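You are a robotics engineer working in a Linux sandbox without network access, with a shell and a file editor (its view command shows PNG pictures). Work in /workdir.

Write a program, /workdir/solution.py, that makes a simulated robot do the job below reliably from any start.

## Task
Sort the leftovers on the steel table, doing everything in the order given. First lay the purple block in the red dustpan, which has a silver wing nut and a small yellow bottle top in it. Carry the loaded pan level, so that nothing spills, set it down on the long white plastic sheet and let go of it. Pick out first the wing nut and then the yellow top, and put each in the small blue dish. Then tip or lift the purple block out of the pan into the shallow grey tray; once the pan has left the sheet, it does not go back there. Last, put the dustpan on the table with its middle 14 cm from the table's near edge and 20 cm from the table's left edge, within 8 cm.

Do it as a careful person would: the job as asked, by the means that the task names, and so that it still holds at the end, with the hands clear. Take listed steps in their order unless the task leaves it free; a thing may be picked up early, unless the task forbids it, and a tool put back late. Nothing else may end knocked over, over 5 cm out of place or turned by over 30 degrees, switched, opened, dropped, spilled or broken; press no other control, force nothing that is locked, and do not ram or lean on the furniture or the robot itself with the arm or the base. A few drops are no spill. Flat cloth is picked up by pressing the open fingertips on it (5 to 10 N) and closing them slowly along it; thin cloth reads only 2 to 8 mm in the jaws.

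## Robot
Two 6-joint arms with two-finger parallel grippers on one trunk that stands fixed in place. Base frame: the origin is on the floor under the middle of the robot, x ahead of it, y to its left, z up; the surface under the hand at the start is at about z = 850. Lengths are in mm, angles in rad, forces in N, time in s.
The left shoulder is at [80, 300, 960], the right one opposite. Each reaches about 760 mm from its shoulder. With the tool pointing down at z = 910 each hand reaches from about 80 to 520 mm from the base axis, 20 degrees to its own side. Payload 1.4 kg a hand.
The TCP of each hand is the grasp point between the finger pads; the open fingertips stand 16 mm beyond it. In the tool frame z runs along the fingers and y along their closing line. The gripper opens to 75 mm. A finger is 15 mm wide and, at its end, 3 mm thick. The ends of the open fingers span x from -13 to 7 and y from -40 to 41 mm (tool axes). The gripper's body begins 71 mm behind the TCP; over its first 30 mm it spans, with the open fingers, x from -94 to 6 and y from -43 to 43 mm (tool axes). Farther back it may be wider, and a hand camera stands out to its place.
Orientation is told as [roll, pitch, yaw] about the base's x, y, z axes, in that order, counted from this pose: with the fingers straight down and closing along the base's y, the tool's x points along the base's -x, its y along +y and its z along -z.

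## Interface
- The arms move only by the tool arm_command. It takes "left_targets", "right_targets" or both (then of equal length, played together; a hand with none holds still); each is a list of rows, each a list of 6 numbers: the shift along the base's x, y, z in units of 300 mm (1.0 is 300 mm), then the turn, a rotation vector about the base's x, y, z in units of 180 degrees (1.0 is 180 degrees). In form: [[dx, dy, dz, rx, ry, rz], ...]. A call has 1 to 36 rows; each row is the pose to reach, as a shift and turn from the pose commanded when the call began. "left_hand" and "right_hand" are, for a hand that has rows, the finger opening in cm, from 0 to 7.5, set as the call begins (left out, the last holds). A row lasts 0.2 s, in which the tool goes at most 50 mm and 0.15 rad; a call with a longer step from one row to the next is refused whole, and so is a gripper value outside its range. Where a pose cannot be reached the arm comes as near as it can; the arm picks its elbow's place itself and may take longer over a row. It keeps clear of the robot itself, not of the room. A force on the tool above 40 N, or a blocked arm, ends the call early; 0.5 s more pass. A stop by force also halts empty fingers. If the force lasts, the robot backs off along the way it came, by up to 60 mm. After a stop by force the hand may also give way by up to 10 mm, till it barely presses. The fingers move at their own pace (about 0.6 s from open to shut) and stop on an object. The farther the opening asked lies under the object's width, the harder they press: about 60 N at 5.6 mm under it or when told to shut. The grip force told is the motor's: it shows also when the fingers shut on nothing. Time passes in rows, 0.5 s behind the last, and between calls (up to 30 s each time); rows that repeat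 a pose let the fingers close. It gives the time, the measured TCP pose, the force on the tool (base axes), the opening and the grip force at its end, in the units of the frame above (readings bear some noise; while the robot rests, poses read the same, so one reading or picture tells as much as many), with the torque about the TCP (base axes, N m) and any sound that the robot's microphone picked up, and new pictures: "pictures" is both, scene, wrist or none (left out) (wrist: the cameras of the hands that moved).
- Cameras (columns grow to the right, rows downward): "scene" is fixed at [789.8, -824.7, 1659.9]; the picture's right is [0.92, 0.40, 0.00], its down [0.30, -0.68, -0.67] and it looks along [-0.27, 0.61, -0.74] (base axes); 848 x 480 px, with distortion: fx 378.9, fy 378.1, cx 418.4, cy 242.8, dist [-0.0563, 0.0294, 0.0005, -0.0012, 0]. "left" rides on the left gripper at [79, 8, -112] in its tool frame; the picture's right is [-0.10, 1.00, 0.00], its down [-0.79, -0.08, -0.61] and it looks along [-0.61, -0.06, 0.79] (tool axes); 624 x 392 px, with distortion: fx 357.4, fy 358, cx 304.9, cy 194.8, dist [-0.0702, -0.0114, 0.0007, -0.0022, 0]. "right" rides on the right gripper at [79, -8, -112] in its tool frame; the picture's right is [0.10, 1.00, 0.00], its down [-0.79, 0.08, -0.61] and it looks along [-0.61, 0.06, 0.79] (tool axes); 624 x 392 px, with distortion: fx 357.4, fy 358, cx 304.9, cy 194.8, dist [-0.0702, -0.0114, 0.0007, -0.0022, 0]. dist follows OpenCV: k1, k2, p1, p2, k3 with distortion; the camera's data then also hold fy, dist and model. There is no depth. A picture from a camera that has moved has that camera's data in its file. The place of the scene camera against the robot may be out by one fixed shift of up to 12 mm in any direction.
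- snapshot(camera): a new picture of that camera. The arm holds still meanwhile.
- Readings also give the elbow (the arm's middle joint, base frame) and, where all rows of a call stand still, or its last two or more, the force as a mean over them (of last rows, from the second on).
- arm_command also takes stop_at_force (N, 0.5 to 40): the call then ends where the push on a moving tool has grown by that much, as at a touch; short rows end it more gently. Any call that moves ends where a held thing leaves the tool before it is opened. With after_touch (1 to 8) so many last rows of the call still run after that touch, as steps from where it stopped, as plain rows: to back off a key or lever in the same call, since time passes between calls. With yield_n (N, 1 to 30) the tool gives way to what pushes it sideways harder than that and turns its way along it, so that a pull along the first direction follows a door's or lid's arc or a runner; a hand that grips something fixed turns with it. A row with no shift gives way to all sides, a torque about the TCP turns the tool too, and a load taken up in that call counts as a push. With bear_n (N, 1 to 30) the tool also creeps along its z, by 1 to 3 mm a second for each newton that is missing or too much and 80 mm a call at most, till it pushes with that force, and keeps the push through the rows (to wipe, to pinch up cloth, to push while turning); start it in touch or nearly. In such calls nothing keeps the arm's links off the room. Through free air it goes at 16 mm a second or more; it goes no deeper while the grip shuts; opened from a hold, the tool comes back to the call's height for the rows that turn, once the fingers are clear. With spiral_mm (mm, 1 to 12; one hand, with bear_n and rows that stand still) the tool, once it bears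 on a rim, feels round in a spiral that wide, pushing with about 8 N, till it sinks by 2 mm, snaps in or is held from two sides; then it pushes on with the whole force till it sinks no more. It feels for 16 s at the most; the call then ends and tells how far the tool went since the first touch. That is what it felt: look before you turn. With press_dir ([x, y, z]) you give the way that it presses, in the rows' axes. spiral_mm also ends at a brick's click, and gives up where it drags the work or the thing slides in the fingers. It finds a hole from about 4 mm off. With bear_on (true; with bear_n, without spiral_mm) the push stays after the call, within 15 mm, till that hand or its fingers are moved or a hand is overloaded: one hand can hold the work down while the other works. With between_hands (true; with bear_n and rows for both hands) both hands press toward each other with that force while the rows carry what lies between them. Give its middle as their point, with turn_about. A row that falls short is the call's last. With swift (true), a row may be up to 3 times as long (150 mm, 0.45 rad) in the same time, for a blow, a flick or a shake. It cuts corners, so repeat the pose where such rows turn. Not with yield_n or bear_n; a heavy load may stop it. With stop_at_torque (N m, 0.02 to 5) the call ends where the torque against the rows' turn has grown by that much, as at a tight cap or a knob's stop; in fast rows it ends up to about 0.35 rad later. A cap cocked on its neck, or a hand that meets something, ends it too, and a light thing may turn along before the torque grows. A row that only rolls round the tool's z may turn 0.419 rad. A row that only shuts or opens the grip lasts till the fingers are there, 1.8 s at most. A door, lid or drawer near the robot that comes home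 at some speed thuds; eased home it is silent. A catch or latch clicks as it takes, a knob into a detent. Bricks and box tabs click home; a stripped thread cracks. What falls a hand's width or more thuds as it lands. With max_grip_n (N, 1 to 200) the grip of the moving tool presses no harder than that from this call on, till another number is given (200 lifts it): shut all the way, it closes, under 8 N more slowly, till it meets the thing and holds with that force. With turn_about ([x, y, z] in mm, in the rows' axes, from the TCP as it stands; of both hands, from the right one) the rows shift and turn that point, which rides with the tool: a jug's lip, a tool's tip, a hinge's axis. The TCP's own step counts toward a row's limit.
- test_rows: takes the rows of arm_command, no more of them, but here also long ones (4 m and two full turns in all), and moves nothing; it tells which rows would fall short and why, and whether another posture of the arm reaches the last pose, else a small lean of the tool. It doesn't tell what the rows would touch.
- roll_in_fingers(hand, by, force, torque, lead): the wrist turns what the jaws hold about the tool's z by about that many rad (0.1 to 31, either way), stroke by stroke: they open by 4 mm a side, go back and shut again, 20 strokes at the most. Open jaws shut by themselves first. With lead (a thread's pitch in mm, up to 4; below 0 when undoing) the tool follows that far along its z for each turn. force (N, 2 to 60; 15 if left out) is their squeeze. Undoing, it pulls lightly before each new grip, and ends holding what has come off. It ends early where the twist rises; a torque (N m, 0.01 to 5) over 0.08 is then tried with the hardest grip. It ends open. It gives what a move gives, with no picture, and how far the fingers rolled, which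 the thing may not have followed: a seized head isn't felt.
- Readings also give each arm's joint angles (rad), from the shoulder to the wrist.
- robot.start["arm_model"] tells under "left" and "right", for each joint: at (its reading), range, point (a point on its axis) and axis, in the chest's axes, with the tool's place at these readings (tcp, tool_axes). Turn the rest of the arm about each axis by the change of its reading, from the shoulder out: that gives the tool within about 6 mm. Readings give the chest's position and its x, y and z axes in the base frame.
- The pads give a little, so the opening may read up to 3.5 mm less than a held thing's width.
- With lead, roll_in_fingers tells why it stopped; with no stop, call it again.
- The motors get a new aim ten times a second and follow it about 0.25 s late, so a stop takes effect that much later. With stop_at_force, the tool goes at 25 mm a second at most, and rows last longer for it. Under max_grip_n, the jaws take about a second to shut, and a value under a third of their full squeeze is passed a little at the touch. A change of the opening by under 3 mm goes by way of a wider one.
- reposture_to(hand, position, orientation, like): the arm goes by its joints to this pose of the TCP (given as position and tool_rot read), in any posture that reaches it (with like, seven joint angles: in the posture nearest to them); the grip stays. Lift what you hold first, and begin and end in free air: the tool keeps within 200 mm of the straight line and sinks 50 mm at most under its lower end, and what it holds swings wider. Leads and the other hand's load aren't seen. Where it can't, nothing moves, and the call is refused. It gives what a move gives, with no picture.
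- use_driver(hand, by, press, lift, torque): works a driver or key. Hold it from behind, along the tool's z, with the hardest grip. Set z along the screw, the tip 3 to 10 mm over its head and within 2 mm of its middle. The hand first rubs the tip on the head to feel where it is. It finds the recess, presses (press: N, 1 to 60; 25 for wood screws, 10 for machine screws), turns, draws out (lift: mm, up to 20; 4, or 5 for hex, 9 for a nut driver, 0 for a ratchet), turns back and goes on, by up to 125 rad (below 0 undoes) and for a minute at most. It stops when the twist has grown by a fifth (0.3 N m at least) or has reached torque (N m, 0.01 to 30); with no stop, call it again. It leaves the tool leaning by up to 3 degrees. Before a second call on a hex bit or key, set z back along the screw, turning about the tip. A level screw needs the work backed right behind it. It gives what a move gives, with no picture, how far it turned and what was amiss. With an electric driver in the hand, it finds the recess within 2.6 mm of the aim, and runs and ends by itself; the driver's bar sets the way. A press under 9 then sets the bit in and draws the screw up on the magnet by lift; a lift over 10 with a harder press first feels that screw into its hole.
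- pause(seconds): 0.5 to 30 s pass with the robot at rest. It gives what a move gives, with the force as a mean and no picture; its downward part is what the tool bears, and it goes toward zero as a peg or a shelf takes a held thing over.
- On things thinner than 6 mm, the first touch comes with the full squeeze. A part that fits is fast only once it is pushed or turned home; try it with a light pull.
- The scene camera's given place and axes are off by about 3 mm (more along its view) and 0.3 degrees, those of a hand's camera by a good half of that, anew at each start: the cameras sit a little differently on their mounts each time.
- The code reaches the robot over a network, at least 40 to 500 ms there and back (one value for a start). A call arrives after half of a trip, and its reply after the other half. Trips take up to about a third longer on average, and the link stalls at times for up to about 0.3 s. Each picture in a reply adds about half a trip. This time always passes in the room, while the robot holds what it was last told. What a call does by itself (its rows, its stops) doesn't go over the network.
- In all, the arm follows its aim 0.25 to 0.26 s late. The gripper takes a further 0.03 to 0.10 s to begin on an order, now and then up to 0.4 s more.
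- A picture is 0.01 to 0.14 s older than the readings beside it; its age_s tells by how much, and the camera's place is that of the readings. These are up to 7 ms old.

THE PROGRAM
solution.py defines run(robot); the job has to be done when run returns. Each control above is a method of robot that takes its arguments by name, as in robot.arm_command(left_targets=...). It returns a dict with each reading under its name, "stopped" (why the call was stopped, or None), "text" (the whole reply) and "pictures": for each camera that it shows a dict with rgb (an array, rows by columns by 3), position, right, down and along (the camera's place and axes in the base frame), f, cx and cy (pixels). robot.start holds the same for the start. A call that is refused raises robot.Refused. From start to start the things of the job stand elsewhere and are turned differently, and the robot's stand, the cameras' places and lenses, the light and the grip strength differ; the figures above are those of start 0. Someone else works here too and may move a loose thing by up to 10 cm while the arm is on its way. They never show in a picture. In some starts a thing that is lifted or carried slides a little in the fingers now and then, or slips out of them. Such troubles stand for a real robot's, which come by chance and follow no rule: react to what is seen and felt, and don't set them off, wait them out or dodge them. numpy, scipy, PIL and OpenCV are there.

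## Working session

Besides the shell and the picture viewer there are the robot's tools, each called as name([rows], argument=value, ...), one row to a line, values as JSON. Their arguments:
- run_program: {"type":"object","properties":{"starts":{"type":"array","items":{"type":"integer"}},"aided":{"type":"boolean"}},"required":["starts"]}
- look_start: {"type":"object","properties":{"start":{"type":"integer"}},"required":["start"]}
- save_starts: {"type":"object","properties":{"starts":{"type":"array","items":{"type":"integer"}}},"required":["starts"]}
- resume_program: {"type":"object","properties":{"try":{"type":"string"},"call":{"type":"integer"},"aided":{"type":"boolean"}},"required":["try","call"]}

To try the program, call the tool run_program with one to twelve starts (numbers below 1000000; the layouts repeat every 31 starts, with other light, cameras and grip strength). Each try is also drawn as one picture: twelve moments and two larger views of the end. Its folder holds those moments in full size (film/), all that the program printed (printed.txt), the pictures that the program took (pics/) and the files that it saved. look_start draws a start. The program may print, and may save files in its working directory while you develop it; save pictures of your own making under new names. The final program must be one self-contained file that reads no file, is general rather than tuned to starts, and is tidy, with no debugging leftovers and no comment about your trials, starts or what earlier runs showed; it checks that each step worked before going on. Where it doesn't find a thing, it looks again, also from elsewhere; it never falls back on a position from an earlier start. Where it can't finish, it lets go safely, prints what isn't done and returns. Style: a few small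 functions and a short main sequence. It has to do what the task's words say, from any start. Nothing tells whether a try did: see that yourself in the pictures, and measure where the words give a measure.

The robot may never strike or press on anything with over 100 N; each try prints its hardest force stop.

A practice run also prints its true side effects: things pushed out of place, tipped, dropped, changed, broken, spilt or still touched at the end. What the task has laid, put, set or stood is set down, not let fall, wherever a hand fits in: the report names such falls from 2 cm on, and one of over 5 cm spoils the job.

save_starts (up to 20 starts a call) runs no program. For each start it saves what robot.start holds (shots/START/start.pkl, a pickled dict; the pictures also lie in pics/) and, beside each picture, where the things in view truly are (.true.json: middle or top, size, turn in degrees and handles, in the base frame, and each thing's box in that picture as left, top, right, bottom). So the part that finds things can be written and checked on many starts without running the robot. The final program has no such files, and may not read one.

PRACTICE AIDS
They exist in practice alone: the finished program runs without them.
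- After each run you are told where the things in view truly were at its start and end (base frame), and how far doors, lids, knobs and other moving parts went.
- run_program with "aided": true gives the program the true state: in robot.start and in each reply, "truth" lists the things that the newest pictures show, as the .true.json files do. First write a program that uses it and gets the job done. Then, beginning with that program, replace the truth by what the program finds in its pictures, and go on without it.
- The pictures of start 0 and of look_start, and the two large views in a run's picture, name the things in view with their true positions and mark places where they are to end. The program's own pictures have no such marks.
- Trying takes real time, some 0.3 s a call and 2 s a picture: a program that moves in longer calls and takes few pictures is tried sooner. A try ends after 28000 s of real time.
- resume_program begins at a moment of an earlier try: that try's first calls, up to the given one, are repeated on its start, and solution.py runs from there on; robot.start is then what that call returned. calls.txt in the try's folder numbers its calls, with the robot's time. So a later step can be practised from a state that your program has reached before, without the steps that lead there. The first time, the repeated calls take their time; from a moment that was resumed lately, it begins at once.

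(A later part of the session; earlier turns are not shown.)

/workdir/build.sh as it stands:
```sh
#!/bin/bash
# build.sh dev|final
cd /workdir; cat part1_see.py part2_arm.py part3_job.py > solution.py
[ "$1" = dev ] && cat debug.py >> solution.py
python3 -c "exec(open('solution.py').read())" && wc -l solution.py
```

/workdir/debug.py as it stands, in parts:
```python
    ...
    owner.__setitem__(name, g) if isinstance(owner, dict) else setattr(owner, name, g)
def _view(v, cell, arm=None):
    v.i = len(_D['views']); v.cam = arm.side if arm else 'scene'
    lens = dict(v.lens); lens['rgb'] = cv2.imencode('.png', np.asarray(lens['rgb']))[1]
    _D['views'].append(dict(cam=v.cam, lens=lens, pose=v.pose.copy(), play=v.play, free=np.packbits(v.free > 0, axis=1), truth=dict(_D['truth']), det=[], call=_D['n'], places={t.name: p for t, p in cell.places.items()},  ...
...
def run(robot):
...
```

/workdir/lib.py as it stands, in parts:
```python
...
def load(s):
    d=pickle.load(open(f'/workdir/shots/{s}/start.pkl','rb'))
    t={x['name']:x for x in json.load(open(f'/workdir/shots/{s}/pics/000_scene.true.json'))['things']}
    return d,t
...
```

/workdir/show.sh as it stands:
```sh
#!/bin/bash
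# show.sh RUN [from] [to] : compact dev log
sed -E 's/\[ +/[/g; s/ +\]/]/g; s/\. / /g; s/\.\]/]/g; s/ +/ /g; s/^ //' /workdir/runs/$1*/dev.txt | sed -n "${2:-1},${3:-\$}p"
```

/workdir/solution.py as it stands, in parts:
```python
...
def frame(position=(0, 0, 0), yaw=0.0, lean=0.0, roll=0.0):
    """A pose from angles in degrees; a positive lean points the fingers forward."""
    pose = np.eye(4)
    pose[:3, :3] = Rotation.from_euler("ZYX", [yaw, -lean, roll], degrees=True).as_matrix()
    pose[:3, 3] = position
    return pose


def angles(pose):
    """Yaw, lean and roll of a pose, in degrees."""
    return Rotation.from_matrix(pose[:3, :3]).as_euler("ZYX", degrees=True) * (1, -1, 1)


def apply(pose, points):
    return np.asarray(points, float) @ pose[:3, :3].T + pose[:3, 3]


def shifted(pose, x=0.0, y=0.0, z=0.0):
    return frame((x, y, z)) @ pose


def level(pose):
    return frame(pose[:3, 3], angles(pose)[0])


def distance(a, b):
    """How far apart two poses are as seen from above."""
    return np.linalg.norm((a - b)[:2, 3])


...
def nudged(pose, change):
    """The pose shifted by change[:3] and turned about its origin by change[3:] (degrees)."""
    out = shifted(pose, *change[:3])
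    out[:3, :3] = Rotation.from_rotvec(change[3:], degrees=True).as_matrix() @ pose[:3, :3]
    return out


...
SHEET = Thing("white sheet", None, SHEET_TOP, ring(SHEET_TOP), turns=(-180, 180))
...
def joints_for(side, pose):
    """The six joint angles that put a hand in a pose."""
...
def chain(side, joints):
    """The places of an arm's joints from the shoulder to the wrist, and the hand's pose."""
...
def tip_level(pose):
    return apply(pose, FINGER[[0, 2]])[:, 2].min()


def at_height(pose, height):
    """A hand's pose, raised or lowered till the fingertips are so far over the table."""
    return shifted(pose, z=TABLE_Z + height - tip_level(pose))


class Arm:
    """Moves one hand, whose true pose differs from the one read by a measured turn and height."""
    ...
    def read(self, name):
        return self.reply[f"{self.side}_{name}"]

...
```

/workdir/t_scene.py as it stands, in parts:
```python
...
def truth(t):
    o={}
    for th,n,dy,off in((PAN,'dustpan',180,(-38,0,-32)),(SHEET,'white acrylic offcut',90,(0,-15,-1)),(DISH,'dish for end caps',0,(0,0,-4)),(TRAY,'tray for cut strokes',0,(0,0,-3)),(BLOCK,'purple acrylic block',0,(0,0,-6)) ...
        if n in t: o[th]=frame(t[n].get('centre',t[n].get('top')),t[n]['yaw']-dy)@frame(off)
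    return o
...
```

run_program(starts=[6,8,9,10,11,12,14,17], aided=true)

```text
start 6: the program ran to its end; ended at 21 s after 9 calls; force stops 0; side effects: none; picture: runs/015_start6/film.png
truly, at the start (base frame, mm): purple acrylic block middle [487.0, 294.0, 856.0], turned 86.0 degrees; dustpan middle [648.0, 100.0, 882.0], turned 180.0 degrees; white acrylic offcut middle [600.0, -135.0, 851.0], turned 90.0 degrees; wing nut middle [610.0, 40.0, 863.0], turned 90.0 degrees; dish for end caps top [441.0, -383.0, 854.0], turned 48.0 degrees; yellow bottle top middle [610.0, 160.0, 859.0], turned 90.0 degrees; tray for cut strokes top [620.0, -430.0, 853.0], turned -180.0 degrees; bare back strip of the steel table top [545.0, -550.0, 850.0], turned 90.0 degrees; silicone end cap middle [447.0, -357.0, 857.0], turned 126.0 degrees; silicone end cap middle [431.0, -375.0, 857.0], turned 65.0 degrees; silicone end cap middle [415.0, -393.0, 857.0], turned 153.0 degrees; silicone end cap middle [466.0, -375.0, 857.0], turned -168.0 degrees; silicone end cap middle [450.0, -392.0, 857.0], turned 91.0 degrees; silicone end cap middle [434.0, -410.0, 857.0], turned 63.0 degrees; length of soft neon flex middle [736.0, -461.0, 855.0]
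truly, at the end (base frame, mm): purple acrylic block middle [487.0, 294.0, 856.0], turned 86.0 degrees; dustpan middle [648.0, 100.0, 882.0], turned 180.0 degrees; white acrylic offcut middle [600.0, -135.0, 851.0], turned 90.0 degrees; wing nut middle [610.0, 40.0, 863.0], turned 90.0 degrees; dish for end caps top [441.0, -383.0, 854.0], turned 48.0 degrees; yellow bottle top middle [610.0, 160.0, 859.0], turned 90.0 degrees; tray for cut strokes top [620.0, -430.0, 853.0], turned -180.0 degrees; bare back strip of the steel table top [545.0, -550.0, 850.0], turned 90.0 degrees; silicone end cap middle [447.0, -357.0, 857.0], turned 126.0 degrees; silicone end cap middle [431.0, -375.0, 857.0], turned 65.0 degrees; silicone end cap middle [466.0, -375.0, 857.0], turned -168.0 degrees; silicone end cap middle [415.0, -393.0, 857.0], turned 153.0 degrees; silicone end cap middle [450.0, -392.0, 857.0], turned 91.0 degrees; silicone end cap middle [434.0, -410.0, 857.0], turned 63.0 degrees
a>
    steps = [("find the things", lambda: survey(cell)),
                                         ~~~~~~^^^^^^
  File "solution.py", line 987, in g
    r = f(*a, **k)
  File "solution.py", line 902, in survey
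    cell.calibrate(cell.right, pan)
    ~~~~~~~~~~~~~~^^^^^^^^^^^^^^^^^
  File "solution.py", line 987, in g
    r = f(*a, **k)
  File "solution.py", line 631, in calibrate
    view = self.view(arm, play=(30, 30, 5, 4, 4, 10))
  File "solution.py", line 988, in g
    if after: after(r, *a, **k)
              ~~~~~^^^^^^^^^^^^
TypeError: _view() got an unexpected keyword argument 'play'

start 8: the program ran to its end; ended at 20 s after 9 calls; force stops 0; side effects: none; picture: runs/015_start8/film.png
truly, at the start (base frame, mm): purple acrylic block middle [550.0, 348.0, 856.0], turned 25.0 degrees; dustpan middle [598.0, 150.0, 882.0], turned 180.0 degrees; white acrylic offcut middle [550.0, -85.0, 851.0], turned 90.0 degrees; wing nut middle [560.0, 90.0, 863.0], turned 90.0 degrees; dish for end caps top [401.0, -406.0, 854.0], turned 173.0 degrees; yellow bottle top middle [560.0, 210.0, 859.0], turned 90.0 degrees; tray for cut strokes top [570.0, -380.0, 853.0], turned -180.0 degrees; bare back strip of the steel table top [495.0, -500.0, 850.0], turned 90.0 degrees; silicone end cap middle [380.0, -390.0, 857.0], turned -42.0 degrees; silicone end cap middle [403.0, -393.0, 857.0], turned -144.0 degrees; silicone end cap middle [427.0, -396.0, 857.0], turned -171.0 degrees; silicone end cap middle [377.0, -416.0, 857.0], turned -109.0 degrees; silicone end cap middle [401.0, -419.0, 857.0], turned -170.0 degrees; silicone end cap middle [424.0, -422.0, 857.0], turned -82.0 degrees; length of soft neon flex middle [686.0, -411.0, 855.0]
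truly, at the end (base frame, mm): purple acrylic block middle [550.0, 348.0, 856.0], turned 25.0 degrees; dustpan middle [598.0, 150.0, 882.0], turned 180.0 degrees; white acrylic offcut middle [550.0, -85.0, 851.0], turned 90.0 degrees; wing nut middle [560.0, 90.0, 863.0], turned 90.0 degrees; dish for end caps top [401.0, -406.0, 854.0], turned 173.0 degrees; yellow bottle top middle [560.0, 210.0, 859.0], turned 90.0 degrees; tray for cut strokes top [570.0, -380.0, 853.0], turned -180.0 degrees; bare back strip of the steel table top [495.0, -500.0, 850.0], turned 90.0 degrees; silicone end cap middle [380.0, -390.0, 857.0], turned -42.0 degrees; silicone end cap middle [403.0, -393.0, 857.0], turned -144.0 degrees; silicone end cap middle [427.0, -396.0, 857.0], turned -171.0 degrees; silicone end cap middle [377.0, -416.0, 857.0], turned -109.0 degrees; silicone end cap middle [401.0, -419.0, 857.0], turned -170.0 degrees
a>
    steps = [("find the things", lambda: survey(cell)),
                                         ~~~~~~^^^^^^
  File "solution.py", line 987, in g
    r = f(*a, **k)
  File "solution.py", line 902, in survey
    cell.calibrate(cell.right, pan)
    ~~~~~~~~~~~~~~^^^^^^^^^^^^^^^^^
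  File "solution.py", line 987, in g
    r = f(*a, **k)
  File "solution.py", line 631, in calibrate
    view = self.view(arm, play=(30, 30, 5, 4, 4, 10))
  File "solution.py", line 988, in g
    if after: after(r, *a, **k)
              ~~~~~^^^^^^^^^^^^
TypeError: _view() got an unexpected keyword argument 'play'

start 9: the program ran to its end; ended at 21 s after 9 calls; force stops 0; side effects: none; picture: runs/015_start9/film.png
truly, at the start (base frame, mm): purple acrylic block middle [482.0, 403.0, 856.0], turned -120.0 degrees; dustpan middle [648.0, 200.0, 882.0], turned 180.0 degrees; white acrylic offcut middle [600.0, -35.0, 851.0], turned 90.0 degrees; wing nut middle [610.0, 140.0, 863.0], turned 90.0 degrees; dish for end caps top [446.0, -218.0, 854.0], turned -126.0 degrees; yellow bottle top middle [610.0, 260.0, 859.0], turned 90.0 degrees; tray for cut strokes top [620.0, -330.0, 853.0], turned -180.0 degrees; bare back strip of the steel table top [545.0, -450.0, 850.0], turned 90.0 degrees; silicone end cap middle [443.0, -244.0, 857.0], turned -48.0 degrees; silicone end cap middle [422.0, -229.0, 857.0], turned 18.0 degrees; silicone end cap middle [457.0, -225.0, 857.0], turned -109.0 degrees; silicone end cap middle [436.0, -210.0, 857.0], turned -83.0 degrees; silicone end cap middle [471.0, -205.0, 857.0], turned -21.0 degrees; silicone end cap middle [450.0, -190.0, 857.0], turned -110.0 degrees; length of soft neon flex middle [736.0, -361.0, 855.0]
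truly, at the end (base frame, mm): purple acrylic block middle [482.0, 403.0, 856.0], turned -120.0 degrees; dustpan middle [648.0, 200.0, 882.0], turned 180.0 degrees; white acrylic offcut middle [600.0, -35.0, 851.0], turned 90.0 degrees; wing nut middle [610.0, 140.0, 863.0], turned 90.0 degrees; dish for end caps top [446.0, -218.0, 854.0], turned -126.0 degrees; yellow bottle top middle [610.0, 260.0, 859.0], turned 90.0 degrees; tray for cut strokes top [620.0, -330.0, 853.0], turned -180.0 degrees; bare back strip of the steel table top [545.0, -450.0, 850.0], turned 90.0 degrees; silicone end cap middle [450.0, -190.0, 857.0], turned -110.0 degrees; silicone end cap middle [436.0, -210.0, 857.0], turned -83.0 degrees; silicone end cap middle [471.0, -205.0, 857.0], turned -21.0 degrees; silicone end cap middle [422.0, -229.0, 857.0], turned 18.0 degrees; silicone end cap middle [457.0, -225.0, 857.0], turned -109.0 degrees; silicone end cap middle [443.0, -244.0, 857.0], turned -48.0 degrees
a>
    steps = [("find the things", lambda: survey(cell)),
                                         ~~~~~~^^^^^^
  File "solution.py", line 987, in g
    r = f(*a, **k)
  File "solution.py", line 902, in survey
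    cell.calibrate(cell.right, pan)
    ~~~~~~~~~~~~~~^^^^^^^^^^^^^^^^^
  File "solution.py", line 987, in g
    r = f(*a, **k)
  File "solution.py", line 631, in calibrate
    view = self.view(arm, play=(30, 30, 5, 4, 4, 10))
  File "solution.py", line 988, in g
    if after: after(r, *a, **k)
              ~~~~~^^^^^^^^^^^^
TypeError: _view() got an unexpected keyword argument 'play'

start 10: the program ran to its end; ended at 20 s after 9 calls; force stops 0; side effects: none; picture: runs/015_start10/film.png
truly, at the start (base frame, mm): purple acrylic block middle [523.0, 351.0, 856.0], turned 95.0 degrees; dustpan middle [598.0, 150.0, 882.0], turned 180.0 degrees; white acrylic offcut middle [550.0, -85.0, 851.0], turned 90.0 degrees; wing nut middle [560.0, 90.0, 863.0], turned 90.0 degrees; dish for end caps top [400.0, -270.0, 854.0], turned -48.0 degrees; yellow bottle top middle [560.0, 210.0, 859.0], turned 90.0 degrees; tray for cut strokes top [514.0, -500.0, 853.0], turned -9.0 degrees; bare back strip of the steel table top [495.0, -500.0, 850.0], turned 90.0 degrees; silicone end cap middle [406.0, -296.0, 857.0], turned 96.0 degrees; silicone end cap middle [390.0, -278.0, 857.0], turned -6.0 degrees; silicone end cap middle [425.0, -279.0, 857.0], turned 30.0 degrees; silicone end cap middle [409.0, -261.0, 857.0], turned -31.0 degrees; silicone end cap middle [374.0, -260.0, 857.0], turned -33.0 degrees; silicone end cap middle [393.0, -243.0, 857.0], turned 56.0 degrees; length of soft neon flex middle [686.0, -411.0, 855.0]
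truly, at the end (base frame, mm): purple acrylic block middle [523.0, 351.0, 856.0], turned 95.0 degrees; dustpan middle [598.0, 150.0, 882.0], turned 180.0 degrees; white acrylic offcut middle [550.0, -85.0, 851.0], turned 90.0 degrees; wing nut middle [560.0, 90.0, 863.0], turned 90.0 degrees; dish for end caps top [400.0, -270.0, 854.0], turned -48.0 degrees; yellow bottle top middle [560.0, 210.0, 859.0], turned 90.0 degrees; tray for cut strokes top [514.0, -500.0, 853.0], turned -9.0 degrees; bare back strip of the steel table top [495.0, -500.0, 850.0], turned 90.0 degrees; silicone end cap middle [393.0, -243.0, 857.0], turned 56.0 degrees; silicone end cap middle [409.0, -261.0, 857.0], turned -31.0 degrees; silicone end cap middle [374.0, -260.0, 857.0], turned -33.0 degrees; silicone end cap middle [390.0, -278.0, 857.0], turned -6.0 degrees; silicone end cap middle [425.0, -279.0, 857.0], turned 30.0 degrees; silicone end cap middle [406.0, -296.0, 857.0], turned 96.0 degrees
a>
    steps = [("find the things", lambda: survey(cell)),
                                         ~~~~~~^^^^^^
  File "solution.py", line 987, in g
    r = f(*a, **k)
  File "solution.py", line 902, in survey
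    cell.calibrate(cell.right, pan)
    ~~~~~~~~~~~~~~^^^^^^^^^^^^^^^^^
  File "solution.py", line 987, in g
    r = f(*a, **k)
  File "solution.py", line 631, in calibrate
    view = self.view(arm, play=(30, 30, 5, 4, 4, 10))
  File "solution.py", line 988, in g
    if after: after(r, *a, **k)
              ~~~~~^^^^^^^^^^^^
TypeError: _view() got an unexpected keyword argument 'play'

start 11: the program ran to its end; ended at 19 s after 9 calls; force stops 0; side effects: none; picture: runs/015_start11/film.png
truly, at the start (base frame, mm): purple acrylic block middle [583.0, 300.0, 856.0], turned -96.0 degrees; dustpan middle [648.0, 100.0, 882.0], turned 180.0 degrees; white acrylic offcut middle [550.0, -150.0, 851.0], turned 91.0 degrees; wing nut middle [610.0, 40.0, 863.0], turned 90.0 degrees; dish for end caps top [437.0, -360.0, 854.0], turned 9.0 degrees; yellow bottle top middle [610.0, 160.0, 859.0], turned 90.0 degrees; tray for cut strokes top [620.0, -430.0, 853.0], turned -180.0 degrees; bare back strip of the steel table top [545.0, -550.0, 850.0], turned 90.0 degrees; silicone end cap middle [410.0, -351.0, 857.0], turned 114.0 degrees; silicone end cap middle [434.0, -347.0, 857.0], turned 26.0 degrees; silicone end cap middle [458.0, -343.0, 857.0], turned 87.0 degrees; silicone end cap middle [414.0, -377.0, 857.0], turned 25.0 degrees; silicone end cap middle [438.0, -373.0, 857.0], turned 52.0 degrees; silicone end cap middle [462.0, -369.0, 857.0], turned 154.0 degrees; length of soft neon flex middle [736.0, -461.0, 855.0]
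truly, at the end (base frame, mm): purple acrylic block middle [583.0, 300.0, 856.0], turned -96.0 degrees; dustpan middle [648.0, 100.0, 882.0], turned 180.0 degrees; white acrylic offcut middle [550.0, -150.0, 851.0], turned 91.0 degrees; wing nut middle [610.0, 40.0, 863.0], turned 90.0 degrees; dish for end caps top [437.0, -360.0, 854.0], turned 9.0 degrees; yellow bottle top middle [610.0, 160.0, 859.0], turned 90.0 degrees; tray for cut strokes top [620.0, -430.0, 853.0], turned -180.0 degrees; bare back strip of the steel table top [545.0, -550.0, 850.0], turned 90.0 degrees; silicone end cap middle [458.0, -343.0, 857.0], turned 87.0 degrees; silicone end cap middle [434.0, -347.0, 857.0], turned 26.0 degrees; silicone end cap middle [410.0, -351.0, 857.0], turned 114.0 degrees; silicone end cap middle [462.0, -369.0, 857.0], turned 154.0 degrees; silicone end cap middle [438.0, -373.0, 857.0], turned 52.0 degrees; silicone end cap middle [414.0, -377.0, 857.0], turned 25.0 degrees
a>
    steps = [("find the things", lambda: survey(cell)),
                                         ~~~~~~^^^^^^
  File "solution.py", line 987, in g
    r = f(*a, **k)
  File "solution.py", line 902, in survey
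    cell.calibrate(cell.right, pan)
    ~~~~~~~~~~~~~~^^^^^^^^^^^^^^^^^
  File "solution.py", line 987, in g
    r = f(*a, **k)
  File "solution.py", line 631, in calibrate
    view = self.view(arm, play=(30, 30, 5, 4, 4, 10))
  File "solution.py", line 988, in g
    if after: after(r, *a, **k)
              ~~~~~^^^^^^^^^^^^
TypeError: _view() got an unexpected keyword argument 'play'

start 12: the program ran to its end; ended at 18 s after 9 calls; force stops 0; side effects: none; picture: runs/015_start12/film.png
truly, at the start (base frame, mm): purple acrylic block middle [670.0, 301.0, 856.0], turned 2.0 degrees; dustpan middle [648.0, 100.0, 882.0], turned 180.0 degrees; white acrylic offcut middle [600.0, -135.0, 851.0], turned 90.0 degrees; wing nut middle [610.0, 40.0, 863.0], turned 90.0 degrees; dish for end caps top [448.0, -437.0, 854.0], turned 72.0 degrees; yellow bottle top middle [610.0, 160.0, 859.0], turned 90.0 degrees; tray for cut strokes top [620.0, -430.0, 853.0], turned -180.0 degrees; bare back strip of the steel table top [545.0, -550.0, 850.0], turned 90.0 degrees; silicone end cap middle [443.0, -411.0, 857.0], turned 150.0 degrees; silicone end cap middle [467.0, -419.0, 857.0], turned -144.0 degrees; silicone end cap middle [435.0, -434.0, 857.0], turned 89.0 degrees; silicone end cap middle [460.0, -442.0, 857.0], turned 115.0 degrees; silicone end cap middle [428.0, -457.0, 857.0], turned 177.0 degrees; silicone end cap middle [453.0, -465.0, 857.0], turned 88.0 degrees; length of soft neon flex middle [736.0, -461.0, 855.0]
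truly, at the end (base frame, mm): purple acrylic block middle [670.0, 301.0, 856.0], turned 2.0 degrees; dustpan middle [648.0, 100.0, 882.0], turned 180.0 degrees; white acrylic offcut middle [600.0, -135.0, 851.0], turned 90.0 degrees; wing nut middle [610.0, 40.0, 863.0], turned 90.0 degrees; dish for end caps top [448.0, -437.0, 854.0], turned 72.0 degrees; yellow bottle top middle [610.0, 160.0, 859.0], turned 90.0 degrees; tray for cut strokes top [620.0, -430.0, 853.0], turned -180.0 degrees; bare back strip of the steel table top [545.0, -550.0, 850.0], turned 90.0 degrees; silicone end cap middle [443.0, -411.0, 857.0], turned 150.0 degrees; silicone end cap middle [467.0, -419.0, 857.0], turned -144.0 degrees; silicone end cap middle [435.0, -434.0, 857.0], turned 89.0 degrees; silicone end cap middle [460.0, -442.0, 857.0], turned 115.0 degrees
a>
    steps = [("find the things", lambda: survey(cell)),
                                         ~~~~~~^^^^^^
  File "solution.py", line 987, in g
    r = f(*a, **k)
  File "solution.py", line 902, in survey
    cell.calibrate(cell.right, pan)
    ~~~~~~~~~~~~~~^^^^^^^^^^^^^^^^^
  File "solution.py", line 987, in g
    r = f(*a, **k)
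  File "solution.py", line 631, in calibrate
    view = self.view(arm, play=(30, 30, 5, 4, 4, 10))
  File "solution.py", line 988, in g
    if after: after(r, *a, **k)
              ~~~~~^^^^^^^^^^^^
TypeError: _view() got an unexpected keyword argument 'play'

start 14: the program ran to its end; ended at 20 s after 9 calls; force stops 0; side effects: none; picture: runs/015_start14/film.png
truly, at the start (base frame, mm): purple acrylic block middle [455.0, 343.0, 856.0], turned -59.0 degrees; dustpan middle [598.0, 150.0, 882.0], turned 180.0 degrees; white acrylic offcut middle [550.0, -85.0, 851.0], turned 90.0 degrees; wing nut middle [560.0, 90.0, 863.0], turned 90.0 degrees; dish for end caps top [403.0, -261.0, 854.0], turned 12.0 degrees; yellow bottle top middle [560.0, 210.0, 859.0], turned 90.0 degrees; tray for cut strokes top [570.0, -380.0, 853.0], turned -180.0 degrees; bare back strip of the steel table top [495.0, -500.0, 850.0], turned 90.0 degrees; silicone end cap middle [381.0, -279.0, 857.0], turned 28.0 degrees; silicone end cap middle [405.0, -274.0, 857.0], turned 55.0 degrees; silicone end cap middle [428.0, -269.0, 857.0], turned 156.0 degrees; silicone end cap middle [376.0, -254.0, 857.0], turned 117.0 degrees; silicone end cap middle [399.0, -248.0, 857.0], turned 29.0 degrees; silicone end cap middle [423.0, -243.0, 857.0], turned 90.0 degrees; length of soft neon flex middle [686.0, -411.0, 855.0]
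truly, at the end (base frame, mm): purple acrylic block middle [455.0, 343.0, 856.0], turned -59.0 degrees; dustpan middle [598.0, 150.0, 882.0], turned 180.0 degrees; white acrylic offcut middle [550.0, -85.0, 851.0], turned 90.0 degrees; wing nut middle [560.0, 90.0, 863.0], turned 90.0 degrees; dish for end caps top [403.0, -261.0, 854.0], turned 12.0 degrees; yellow bottle top middle [560.0, 210.0, 859.0], turned 90.0 degrees; tray for cut strokes top [570.0, -380.0, 853.0], turned -180.0 degrees; bare back strip of the steel table top [495.0, -500.0, 850.0], turned 90.0 degrees; silicone end cap middle [423.0, -243.0, 857.0], turned 90.0 degrees; silicone end cap middle [399.0, -248.0, 857.0], turned 29.0 degrees; silicone end cap middle [376.0, -254.0, 857.0], turned 117.0 degrees; silicone end cap middle [428.0, -269.0, 857.0], turned 156.0 degrees; silicone end cap middle [405.0, -274.0, 857.0], turned 55.0 degrees; silicone end cap middle [381.0, -279.0, 857.0], turned 28.0 degrees
a>
    steps = [("find the things", lambda: survey(cell)),
                                         ~~~~~~^^^^^^
  File "solution.py", line 987, in g
    r = f(*a, **k)
  File "solution.py", line 902, in survey
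    cell.calibrate(cell.right, pan)
    ~~~~~~~~~~~~~~^^^^^^^^^^^^^^^^^
  File "solution.py", line 987, in g
    r = f(*a, **k)
  File "solution.py", line 631, in calibrate
    view = self.view(arm, play=(30, 30, 5, 4, 4, 10))
  File "solution.py", line 988, in g
    if after: after(r, *a, **k)
              ~~~~~^^^^^^^^^^^^
TypeError: _view() got an unexpected keyword argument 'play'

start 17: the program ran to its end; ended at 22 s after 9 calls; force stops 0; side effects: none; picture: runs/015_start17/film.png
truly, at the start (base frame, mm): purple acrylic block middle [498.0, 402.0, 856.0], turned 126.0 degrees; dustpan middle [548.0, 200.0, 882.0], turned 180.0 degrees; white acrylic offcut middle [500.0, -35.0, 851.0], turned 90.0 degrees; wing nut middle [510.0, 140.0, 863.0], turned 90.0 degrees; dish for end caps top [361.0, -233.0, 854.0], turned -83.0 degrees; yellow bottle top middle [510.0, 260.0, 859.0], turned 90.0 degrees; tray for cut strokes top [446.0, -458.0, 853.0], turned 78.0 degrees; bare back strip of the steel table top [445.0, -450.0, 850.0], turned 90.0 degrees; silicone end cap middle [377.0, -254.0, 857.0], turned -5.0 degrees; silicone end cap middle [351.0, -257.0, 857.0], turned 61.0 degrees; silicone end cap middle [374.0, -230.0, 857.0], turned -66.0 degrees; silicone end cap middle [348.0, -234.0, 857.0], turned -40.0 degrees; silicone end cap middle [371.0, -207.0, 857.0], turned 22.0 degrees; silicone end cap middle [345.0, -210.0, 857.0], turned -68.0 degrees; length of soft neon flex middle [636.0, -361.0, 855.0]; solder reel middle [648.0, -656.0, 866.0], turned -80.0 degrees
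truly, at the end (base frame, mm): purple acrylic block middle [498.0, 402.0, 856.0], turned 126.0 degrees; dustpan middle [548.0, 200.0, 882.0], turned 180.0 degrees; white acrylic offcut middle [500.0, -35.0, 851.0], turned 90.0 degrees; wing nut middle [510.0, 140.0, 863.0], turned 90.0 degrees; dish for end caps top [361.0, -233.0, 854.0], turned -83.0 degrees; yellow bottle top middle [510.0, 260.0, 859.0], turned 90.0 degrees; tray for cut strokes top [446.0, -458.0, 853.0], turned 78.0 degrees; bare back strip of the steel table top [445.0, -450.0, 850.0], turned 90.0 degrees; silicone end cap middle [371.0, -207.0, 857.0], turned 22.0 degrees; silicone end cap middle [345.0, -210.0, 857.0], turned -68.0 degrees; silicone end cap middle [374.0, -230.0, 857.0], turned -66.0 degrees; silicone end cap middle [348.0, -234.0, 857.0], turned -40.0 degrees; silicone end cap middle [377.0, -254.0, 857.0], turned -5.0 degrees; silicone end cap middle [351.0, -257.0, 857.0], turned 61.0 degrees
a>
    steps = [("find the things", lambda: survey(cell)),
                                         ~~~~~~^^^^^^
  File "solution.py", line 987, in g
    r = f(*a, **k)
  File "solution.py", line 902, in survey
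    cell.calibrate(cell.right, pan)
    ~~~~~~~~~~~~~~^^^^^^^^^^^^^^^^^
  File "solution.py", line 987, in g
    r = f(*a, **k)
  File "solution.py", line 631, in calibrate
    view = self.view(arm, play=(30, 30, 5, 4, 4, 10))
  File "solution.py", line 988, in g
    if after: after(r, *a, **k)
              ~~~~~^^^^^^^^^^^^
TypeError: _view() got an unexpected keyword argument 'play'
```

```bash
cd /workdir && sed -i 's/^def _view(v, cell, arm=None):/def _view(v, cell, arm=None, **k):/' debug.py && cat > mock.py <<'E'
"""offline smoke test of solution.py: ideal arms, perception stubbed by truth. usage: mock.py [n] [trouble prob]"""
import sys,pickle,os,types,numpy as np
os.makedirs('/tmp/mock',exist_ok=True); os.chdir('/tmp/mock')
L=pickle.load(open('/workdir/layouts.pkl','rb')); ST=pickle.load(open('/workdir/shots/0/start.pkl','rb'))
def one(s,trouble):
    S=types.ModuleType('sol'); sys.modules['sol']=S; exec(compile(open('/workdir/solution.py').read(),'/workdir/solution.py','exec'),S.__dict__)
    rng=np.random.default_rng(s); P=L[s%31]; inv=np.linalg.inv
    T={th:S.level(P[th.name]) for th in (S.PAN,S.DISH,S.TRAY,S.BLOCK)}; pan=T[S.PAN]; pan0=pan.copy()
    T.update({S.SHEET:P[S.SHEET.name] if P[S.SHEET.name] is not None else S.shifted(pan,-10,-250),S.NUT:pan@S.frame((0,-60,4),90),S.TOP:pan@S.frame((0,60,4)),S.CORNER:S.shifted(pan,-210,320)})
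    def inside(a,b): return (np.abs((inv(T[b])@T[a])[:2,3])<np.abs(b.face[:,:2]).max(0)).all()
    def detect(view,th,area,expected=None,*a):
        if rng.random()<trouble: return None
        return S.shifted(T[th],*rng.normal(0,.7,3))
    S.detect=detect; S.fit_edges=lambda v,th,g:(g,1.)
    class R:
        class Refused(Exception): pass
        def __init__(r):
            r.start=r.s={k:v for k,v in ST.items() if k!='pictures'}; r.n=0; r.hold={}; r.log=[]
            r.cmd={h:S.Arm(r,h).read_pose for h in('left','right')}
        def snapshot(r,camera): r.n+=1; p=dict(ST['pictures'][camera]); p['rgb']=p['rgb'][::6,::6]; return dict(r.s,pictures={camera:p})
        def arm_command(r,**k):
            r.n+=1; r.s=dict(r.s,stopped=None); h='left' if 'left_targets' in k else 'right'; rows=np.array(k[h+'_targets']); assert 0<len(rows)<=36
            d=np.diff(np.vstack([np.zeros(6),rows]),axis=0)
            if np.linalg.norm(d[:,:3],axis=1).max()>50/300 or np.linalg.norm(d[:,3:],axis=1).max()>.16/np.pi: raise r.Refused('row too long')
            r.cmd[h]=p=S.nudged(r.cmd[h],np.r_[rows[-1,:3]*300,rows[-1,3:]*180])
            q=S.joints_for(h,p); q0=S.joints_for(h,S.Arm(types.SimpleNamespace(start=r.s),h).read_pose); p=S.chain(h,q-np.clip(q-q0,-S.FRICTION_PLAY,S.FRICTION_PLAY))[1]
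            if S.tip_level(p)<854: p=S.at_height(p,4)
            y,l,ro=S.angles(p); r.s[h+'_position']=p[:3,3].copy(); r.s[h+'_tool_rot']=np.radians([ro,-l,y])
            def drop():
                for th,rel in r.hold.pop(h,{}).items(): T[th]=S.level(p@rel); T[th][2,3]=853
            for th,rel in r.hold.get(h,{}).items(): T[th]=p@rel
            if h+'_hand' in k:
                g=k[h+'_hand']*10; assert 0<=g<=75; drop()
                if g==0:
                    for th,w,pt,tol in((S.NUT,12,0,12),(S.TOP,18,0,12),(S.BLOCK,49,0,35),(S.PAN,2.7,S.PAN_GRIP,20)):
                        if np.linalg.norm((S.apply(T[th],np.zeros(3)+pt)-p[:3,3])[:2])<tol:
                            g=w; r.hold[h]={o:inv(p)@T[o] for o in [th]+[o for o in S.LOOSE if th is S.PAN and inside(o,th)]}; break
                r.s[h+'_finger_gap']=g
            elif h in r.hold and rng.random()<trouble/5: r.log.append('slip'); drop(); r.s[h+'_finger_gap']=0; r.s['stopped']='left'; r.cmd[h]=p
            elif not r.hold and rng.random()<trouble/10:
                th=rng.choice([S.BLOCK,S.NUT,S.TOP,S.PAN,S.DISH,S.TRAY]); d=rng.uniform(-30,30,2); r.log.append('move '+th.name)
                for o in [th]+[o for o in S.LOOSE if th in S.SUPPORTS and inside(o,th)]: T[o]=S.shifted(T[o],*d)
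            return r.s
    r=R(); S.run(r)
    ok=inside(S.NUT,S.DISH) and inside(S.TOP,S.DISH) and inside(S.BLOCK,S.TRAY) and S.distance(T[S.PAN],S.shifted(pan0,-70,120))<40
    print(s,'ok' if ok else 'FAIL',r.n,*([] if ok else r.log),end='; ',flush=True)
for s in range(int(sys.argv[1])): one(s,float(sys.argv[2]))
E
./build.sh dev; time python3 mock.py 3 0; python3 mock.py 12 0.2
```

```text
1012 solution.py
0 ok 140; 1 ok 139; 2 ok 141; 0 ok 146; 1 ok 170; 2 ok 154; 3 ok 144; 4 ok 158; 5 ok 155; 6 ok 175; 7 ok 169; 8 ok 169; 9 ok 172; 10 ok 144; 11 ok 190; 
real	0m5.457s
user	0m5.603s
sys	0m0.048s
```

run_program(starts=[6,8,9,10,11,12], aided=true)

```text
start 6: the program ran to its end; ended at 131 s after 73 calls; force stops 0; side effects: none; picture: runs/016_start6/film.png
truly, at the start (base frame, mm): purple acrylic block middle [487.0, 294.0, 856.0], turned 86.0 degrees; dustpan middle [648.0, 100.0, 882.0], turned 180.0 degrees; white acrylic offcut middle [600.0, -135.0, 851.0], turned 90.0 degrees; wing nut middle [610.0, 40.0, 863.0], turned 90.0 degrees; dish for end caps top [441.0, -383.0, 854.0], turned 48.0 degrees; yellow bottle top middle [610.0, 160.0, 859.0], turned 90.0 degrees; tray for cut strokes top [620.0, -430.0, 853.0], turned -180.0 degrees; bare back strip of the steel table top [545.0, -550.0, 850.0], turned 90.0 degrees; silicone end cap middle [447.0, -357.0, 857.0], turned 126.0 degrees; silicone end cap middle [431.0, -375.0, 857.0], turned 65.0 degrees; silicone end cap middle [415.0, -393.0, 857.0], turned 153.0 degrees; silicone end cap middle [466.0, -375.0, 857.0], turned -168.0 degrees; silicone end cap middle [450.0, -392.0, 857.0], turned 91.0 degrees; silicone end cap middle [434.0, -410.0, 857.0], turned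 63.0 degrees; length of soft neon flex middle [736.0, -461.0, 855.0]
truly, at the end (base frame, mm): purple acrylic block middle [487.0, 294.0, 856.0], turned 86.0 degrees; dustpan middle [648.0, 100.0, 882.0], turned 180.0 degrees; white acrylic offcut middle [600.0, -135.0, 851.0], turned 90.0 degrees; wing nut middle [610.0, 40.0, 863.0], turned 90.0 degrees; dish for end caps top [441.0, -383.0, 854.0], turned 48.0 degrees; yellow bottle top middle [610.0, 160.0, 859.0], turned 90.0 degrees; tray for cut strokes top [620.0, -430.0, 853.0], turned -180.0 degrees; bare back strip of the steel table top [545.0, -550.0, 850.0], turned 90.0 degrees; silicone end cap middle [415.0, -393.0, 857.0], turned 153.0 degrees; silicone end cap middle [431.0, -375.0, 857.0], turned 65.0 degrees; silicone end cap middle [447.0, -357.0, 857.0], turned 126.0 degrees; silicone end cap middle [434.0, -410.0, 857.0], turned 63.0 degrees; silicone end cap middle [450.0, -392.0, 857.0], turned 91.0 degrees; silicone end cap middle [466.0, -375.0, 857.0], turned -168.0 degrees
Stopped: the purple block did not get into the dustpan. Not done: lay the block in the pan; set the pan on the sheet; put the wing nut in the dish; put the yellow top in the dish; lift the block into the tray; put the pan in its place.

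start 8: the program ran to its end; ended at 279 s after 159 calls; force stops 0; side effects: none; picture: runs/016_start8/film.png
truly, at the start (base frame, mm): purple acrylic block middle [550.0, 348.0, 856.0], turned 25.0 degrees; dustpan middle [598.0, 150.0, 882.0], turned 180.0 degrees; white acrylic offcut middle [550.0, -85.0, 851.0], turned 90.0 degrees; wing nut middle [560.0, 90.0, 863.0], turned 90.0 degrees; dish for end caps top [401.0, -406.0, 854.0], turned 173.0 degrees; yellow bottle top middle [560.0, 210.0, 859.0], turned 90.0 degrees; tray for cut strokes top [570.0, -380.0, 853.0], turned -180.0 degrees; bare back strip of the steel table top [495.0, -500.0, 850.0], turned 90.0 degrees; silicone end cap middle [380.0, -390.0, 857.0], turned -42.0 degrees; silicone end cap middle [403.0, -393.0, 857.0], turned -144.0 degrees; silicone end cap middle [427.0, -396.0, 857.0], turned -171.0 degrees; silicone end cap middle [377.0, -416.0, 857.0], turned -109.0 degrees; silicone end cap middle [401.0, -419.0, 857.0], turned -170.0 degrees; silicone end cap middle [424.0, -422.0, 857.0], turned -82.0 degrees; length of soft neon flex middle [686.0, -411.0, 855.0]
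truly, at the end (base frame, mm): purple acrylic block middle [578.0, -387.0, 860.0], turned 3.0 degrees; dustpan middle [534.0, 274.0, 882.0], turned -180.0 degrees; white acrylic offcut middle [550.0, -85.0, 851.0], turned 90.0 degrees; wing nut middle [393.0, -407.0, 865.0], turned 87.0 degrees; dish for end caps top [404.0, -408.0, 854.0], turned 173.0 degrees; yellow bottle top middle [413.0, -414.0, 864.0], turned 45.0 degrees; tray for cut strokes top [571.0, -383.0, 853.0], turned -180.0 degrees; bare back strip of the steel table top [495.0, -500.0, 850.0], turned 90.0 degrees; silicone end cap middle [382.0, -392.0, 857.0], turned -42.0 degrees; silicone end cap middle [379.0, -418.0, 857.0], turned -109.0 degrees; silicone end cap middle [407.0, -395.0, 857.0], turned -144.0 degrees; silicone end cap middle [403.0, -421.0, 857.0], turned -169.0 degrees; silicone end cap middle [430.0, -398.0, 857.0], turned -171.0 degrees; silicone end cap middle [427.0, -424.0, 857.0], turned -82.0 degrees

start 9: the program ran to its end; ended at 327 s after 190 calls; force stops 0; side effects: none; picture: runs/016_start9/film.png
truly, at the start (base frame, mm): purple acrylic block middle [482.0, 403.0, 856.0], turned -120.0 degrees; dustpan middle [648.0, 200.0, 882.0], turned 180.0 degrees; white acrylic offcut middle [600.0, -35.0, 851.0], turned 90.0 degrees; wing nut middle [610.0, 140.0, 863.0], turned 90.0 degrees; dish for end caps top [446.0, -218.0, 854.0], turned -126.0 degrees; yellow bottle top middle [610.0, 260.0, 859.0], turned 90.0 degrees; tray for cut strokes top [620.0, -330.0, 853.0], turned -180.0 degrees; bare back strip of the steel table top [545.0, -450.0, 850.0], turned 90.0 degrees; silicone end cap middle [443.0, -244.0, 857.0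], turned -48.0 degrees; silicone end cap middle [422.0, -229.0, 857.0], turned 18.0 degrees; silicone end cap middle [457.0, -225.0, 857.0], turned -109.0 degrees; silicone end cap middle [436.0, -210.0, 857.0], turned -83.0 degrees; silicone end cap middle [471.0, -205.0, 857.0], turned -21.0 degrees; silicone end cap middle [450.0, -190.0, 857.0], turned -110.0 degrees; length of soft neon flex middle [736.0, -361.0, 855.0]
truly, at the end (base frame, mm): purple acrylic block middle [634.0, -328.0, 860.0], turned -179.0 degrees; dustpan middle [577.0, 333.0, 882.0], turned 180.0 degrees; white acrylic offcut middle [600.0, -35.0, 851.0], turned 90.0 degrees; wing nut middle [453.0, -230.0, 861.0], turned -11.0 degrees; dish for end caps top [448.0, -218.0, 854.0], turned -126.0 degrees; yellow bottle top middle [436.0, -237.0, 866.0], turned 71.0 degrees; tray for cut strokes top [621.0, -332.0, 853.0], turned -180.0 degrees; bare back strip of the steel table top [545.0, -450.0, 850.0], turned 90.0 degrees; silicone end cap middle [423.0, -228.0, 857.0], turned 17.0 degrees; silicone end cap middle [445.0, -247.0, 857.0], turned -50.0 degrees; silicone end cap middle [438.0, -209.0, 857.0], turned -84.0 degrees; silicone end cap middle [459.0, -223.0, 857.0], turned -110.0 degrees; silicone end cap middle [452.0, -190.0, 857.0], turned -110.0 degrees; silicone end cap middle [473.0, -205.0, 857.0], turned -21.0 degrees

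start 10: the program ran to its end; ended at 276 s after 154 calls; force stops 0; side effects: none; picture: runs/016_start10/film.png
truly, at the start (base frame, mm): purple acrylic block middle [523.0, 351.0, 856.0], turned 95.0 degrees; dustpan middle [598.0, 150.0, 882.0], turned 180.0 degrees; white acrylic offcut middle [550.0, -85.0, 851.0], turned 90.0 degrees; wing nut middle [560.0, 90.0, 863.0], turned 90.0 degrees; dish for end caps top [400.0, -270.0, 854.0], turned -48.0 degrees; yellow bottle top middle [560.0, 210.0, 859.0], turned 90.0 degrees; tray for cut strokes top [514.0, -500.0, 853.0], turned -9.0 degrees; bare back strip of the steel table top [495.0, -500.0, 850.0], turned 90.0 degrees; silicone end cap middle [406.0, -296.0, 857.0], turned 96.0 degrees; silicone end cap middle [390.0, -278.0, 857.0], turned -6.0 degrees; silicone end cap middle [425.0, -279.0, 857.0], turned 30.0 degrees; silicone end cap middle [409.0, -261.0, 857.0], turned -31.0 degrees; silicone end cap middle [374.0, -260.0, 857.0], turned -33.0 degrees; silicone end cap middle [393.0, -243.0, 857.0], turned 56.0 degrees; length of soft neon flex middle [686.0, -411.0, 855.0]
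truly, at the end (base frame, mm): purple acrylic block middle [524.0, -500.0, 860.0], turned -174.0 degrees; dustpan middle [536.0, 280.0, 882.0], turned -179.0 degrees; white acrylic offcut middle [550.0, -85.0, 851.0], turned 90.0 degrees; wing nut middle [390.0, -263.0, 864.0], turned 42.0 degrees; dish for end caps top [400.0, -270.0, 854.0], turned -48.0 degrees; yellow bottle top middle [405.0, -278.0, 859.0], turned 43.0 degrees; tray for cut strokes top [514.0, -501.0, 853.0], turned -9.0 degrees; bare back strip of the steel table top [495.0, -500.0, 850.0], turned 90.0 degrees; silicone end cap middle [374.0, -260.0, 857.0], turned -33.0 degrees; silicone end cap middle [389.0, -280.0, 857.0], turned -3.0 degrees; silicone end cap middle [406.0, -296.0, 857.0], turned 96.0 degrees; silicone end cap middle [393.0, -243.0, 857.0], turned 56.0 degrees; silicone end cap middle [409.0, -261.0, 857.0], turned -31.0 degrees; silicone end cap middle [425.0, -279.0, 857.0], turned 30.0 degrees; length of soft neon flex middle [686.0, -411.0, 855.0]

start 11: the program ran to its end; ended at 191 s after 109 calls; force stops 0; side effects: none; picture: runs/016_start11/film.png
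truly, at the start (base frame, mm): purple acrylic block middle [583.0, 300.0, 856.0], turned -96.0 degrees; dustpan middle [648.0, 100.0, 882.0], turned 180.0 degrees; white acrylic offcut middle [550.0, -150.0, 851.0], turned 91.0 degrees; wing nut middle [610.0, 40.0, 863.0], turned 90.0 degrees; dish for end caps top [437.0, -360.0, 854.0], turned 9.0 degrees; yellow bottle top middle [610.0, 160.0, 859.0], turned 90.0 degrees; tray for cut strokes top [620.0, -430.0, 853.0], turned -180.0 degrees; bare back strip of the steel table top [545.0, -550.0, 850.0], turned 90.0 degrees; silicone end cap middle [410.0, -351.0, 857.0], turned 114.0 degrees; silicone end cap middle [434.0, -347.0, 857.0], turned 26.0 degrees; silicone end cap middle [458.0, -343.0, 857.0], turned 87.0 degrees; silicone end cap middle [414.0, -377.0, 857.0], turned 25.0 degrees; silicone end cap middle [438.0, -373.0, 857.0], turned 52.0 degrees; silicone end cap middle [462.0, -369.0, 857.0], turned 154.0 degrees; length of soft neon flex middle [736.0, -461.0, 855.0]
truly, at the end (base frame, mm): purple acrylic block middle [533.0, -226.0, 875.0], turned -179.0 degrees; dustpan middle [590.0, -159.0, 885.0], turned 179.0 degrees; white acrylic offcut middle [550.0, -150.0, 851.0], turned 91.0 degrees; wing nut middle [558.0, -220.0, 866.0], turned 90.0 degrees; dish for end caps top [437.0, -360.0, 854.0], turned 9.0 degrees; yellow bottle top middle [553.0, -98.0, 862.0], turned 89.0 degrees; tray for cut strokes top [620.0, -430.0, 853.0], turned -180.0 degrees; bare back strip of the steel table top [545.0, -550.0, 850.0], turned 90.0 degrees; silicone end cap middle [410.0, -351.0, 857.0], turned 114.0 degrees; silicone end cap middle [414.0, -377.0, 857.0], turned 25.0 degrees;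 silicone end cap middle [434.0, -347.0, 857.0], turned 26.0 degrees; silicone end cap middle [438.0, -373.0, 857.0], turned 52.0 degrees; silicone end cap middle [458.0, -343.0, 857.0], turned 87.0 degrees; silicone end cap middle [462.0, -369.0, 857.0], turned 154.0 degrees
Stopped: the wing nut can't be found. Not done: put the wing nut in the dish; put the yellow top in the dish; lift the block into the tray; put the pan in its place.

start 12: the program ran to its end; ended at 298 s after 175 calls; force stops 0; side effects: none; picture: runs/016_start12/film.png
truly, at the start (base frame, mm): purple acrylic block middle [670.0, 301.0, 856.0], turned 2.0 degrees; dustpan middle [648.0, 100.0, 882.0], turned 180.0 degrees; white acrylic offcut middle [600.0, -135.0, 851.0], turned 90.0 degrees; wing nut middle [610.0, 40.0, 863.0], turned 90.0 degrees; dish for end caps top [448.0, -437.0, 854.0], turned 72.0 degrees; yellow bottle top middle [610.0, 160.0, 859.0], turned 90.0 degrees; tray for cut strokes top [620.0, -430.0, 853.0], turned -180.0 degrees; bare back strip of the steel table top [545.0, -550.0, 850.0], turned 90.0 degrees; silicone end cap middle [443.0, -411.0, 857.0], turned 150.0 degrees; silicone end cap middle [467.0, -419.0, 857.0], turned -144.0 degrees; silicone end cap middle [435.0, -434.0, 857.0], turned 89.0 degrees; silicone end cap middle [460.0, -442.0, 857.0], turned 115.0 degrees; silicone end cap middle [428.0, -457.0, 857.0], turned 177.0 degrees; silicone end cap middle [453.0, -465.0, 857.0], turned 88.0 degrees; length of soft neon flex middle [736.0, -461.0, 855.0]
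truly, at the end (base frame, mm): purple acrylic block middle [611.0, -440.0, 860.0], turned 0.0 degrees; dustpan middle [563.0, 220.0, 882.0], turned 179.0 degrees; white acrylic offcut middle [600.0, -135.0, 851.0], turned 90.0 degrees; wing nut middle [444.0, -453.0, 865.0], turned -38.0 degrees; dish for end caps top [448.0, -437.0, 854.0], turned 72.0 degrees; yellow bottle top middle [451.0, -426.0, 863.0], turned -22.0 degrees; tray for cut strokes top [620.0, -430.0, 853.0], turned -180.0 degrees; bare back strip of the steel table top [545.0, -550.0, 850.0], turned 90.0 degrees; silicone end cap middle [442.0, -411.0, 857.0], turned 149.0 degrees; silicone end cap middle [435.0, -434.0, 857.0], turned 90.0 degrees; silicone end cap middle [427.0, -458.0, 857.0], turned 175.0 degrees; silicone end cap middle [467.0, -419.0, 857.0], turned -144.0 degrees; silicone end cap middle [460.0, -442.0, 857.0], turned 115.0 degrees; silicone end cap middle [452.0, -467.0, 857.0], turned 88.0 degrees
```

```bash
cd /workdir; ./show.sh 016_start6 | cut -c1-110 | sed -n '/TRANSFER/,$p' | head -n 24; echo ....11; ./show.sh 016_start11 | cut -c1-110 | grep -n "" | sed -n '/CARRY_LEVEL/,$p' | sed -n '/RELEASE/,$p' | head -n 22; ./show.sh 016_start11 | grep "TRUE purple"
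```

```text
TRANSFER purple block dustpan
PICK purple block dustpan
#19 l grip 68 -> 67.7 0.1
#20 l move [494 296 937][86 40 0] err [-1.1 -0 0.4] [0 0 0] gap 67.7 h 7
see v8 l e block [486 329 850][87 1 1] err [-1 34.7 0.5 1.1] f0.63 m0.85 f0.64 f0.38
#22 l move [486 322 937][87 40 0] err [-0.1 -0 -2] [0 0 0] gap 67.7 h 6
see v9 l e block [486 320 850][87 1 1] err [-1.1 25.7 0.2 0.6] f0.93
#24 l move [485 313 891][87 40 0] err [0.1 -0.3 0.3] [0 0 0] gap 67.7 h 6
#25 l move [485 313 860][87 40 0] err [-0.4 1 14.1] [0 0 0] gap 67.7 h 6
see v10 l e block [489 296 849][87 2 2] err [1.9 1.6 -0.6 0.8] f0.67 m0.55 f0.77 f0.00
PICK purple block dustpan
#27 l move [485 314 937][86 40 0] err [-0.6 0.4 -3.7] [0 0 1] gap 67.7 h -1
#28 l grip 68 -> 67.7 0.0
#29 l move [489 289 937][87 40 0] err [-0.8 0 -0.3] [0 0 0] gap 67.7 h -1
see v11 l e block [487 317 850][85 1 1] err [-0.5 22.6 0.2 -0.8] f1.00
#31 l move [486 310 937][85 40 0] err [-0.1 -0.1 -2.6] [0 0 0] gap 67.7 h -1
see v12 l e block [485 314 850][85 0 1] err [-1.8 19.8 -0 -1.3] f1.00
#33 l move [485 307 891][85 40 0] err [-0.3 -0.5 1.4] [0 0 -1] gap 67.7 h -1
#34 l move [485 307 860][85 40 0] err [0.3 1.3 7.3] [0 0 0] gap 67.7 h -1
see v13 l e block [489 296 850][87 3 2] err [1.8 2.1 -0.2 0.5] f0.79 m0.59 f0.80 f0.00
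PICK purple block dustpan
#36 l move [485 308 937][85 40 0] err [-1 -0.6 -4.5] [0 0 1] gap 67.7 h -1
#37 l grip 68 -> 67.7 0.0
#38 l move [488 289 937][87 40 0] err [-1 -0.6 0] [0 0 0] gap 67.7 h -1
....11
123:RELEASE
124:TRUE purple ac [533 -226 875 181 16] 857.0
125:TRUE dustpan [590 -159 885 179 0] 853.0
126:TRUE wing nut [558 -220 866 90 1] 857.0
127:TRUE yellow bo [553 -98 862 89 0] 857.0
128:#73 l grip 23 -> 22.7 0.0
129:#74 l move [520 -30 937][0 36 -1] err [0.2 0 0.8] [0 0 -1] gap 22.7 h 6
130:#75 l move [400 -10 1030][-42 33 0] err [0.3 0.2 -3.8] [0 0 0] gap 22.7 h 6
131:see v24 l dustpan [552 -156 856][-1 0 -1] err [0.4 2.8 2.9 -0.3] f0.98
132:#77 l move [300 300 1050][0 10 0] err [0.1 0 -0.3] [0 0 0] gap 22.7 h 4
133:#78 r move [380 -206 1030][16 30 0] err [-1.1 -0.6 -1.6] [0 -1 0] gap 2.9 h 0
134:see v25 r dustpan [556 -156 854][-1 0 0] err [4 2.7 0.9 0.1] f0.95
135:see v25 r e block [540 -223 869][1 2 0] err [7 2.7 -0.5 -0.3] f0.81 m0.97 f0.84 f0.36
136:see v25 r ing nut [531 -255 858][168 0 0] err [-27 -35 1 77.6]
137:see v25 r low top [544 -103 858][-152 0 0] err [-9 -4.9 1 -61]
138:TRANSFER wing nut blue dish
139:PICK wing nut blue dish
140:#80 r grip 36 -> 35.8 0.0
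141:#81 r move [527 -251 937][-42 30 0] err [-1.2 0.7 0.1] [0 0 0] gap 35.8 h -10
142:see v26 r e block [545 -229 858][-8 1 -1] err [12.5 -3 -11.4 -8.6] f0.92
143:see v26 r ing nut None err None
144:see v27 s ing nut None err None
TRUE purple ac [578 301 856 264 0] 850.0
TRUE purple ac [575 302 885 264 1] 878.0
TRUE purple ac [578 302 903 264 0] 897.0
TRUE purple ac [507 291 902 264 1] 896.0
TRUE purple ac [513 151 905 180 3] 897.0
TRUE purple ac [593 99 906 180 3] 898.0
TRUE purple ac [595 97 902 180 3] 894.0
TRUE purple ac [595 97 896 180 3] 888.0
TRUE purple ac [585 36 895 181 2] 888.0
TRUE purple ac [581 38 881 180 3] 874.0
TRUE purple ac [599 30 877 180 6] 866.0
TRUE purple ac [598 30 873 180 18] 854.0
TRUE purple ac [596 31 873 180 17] 854.0
TRUE purple ac [533 -226 875 181 16] 857.0
```

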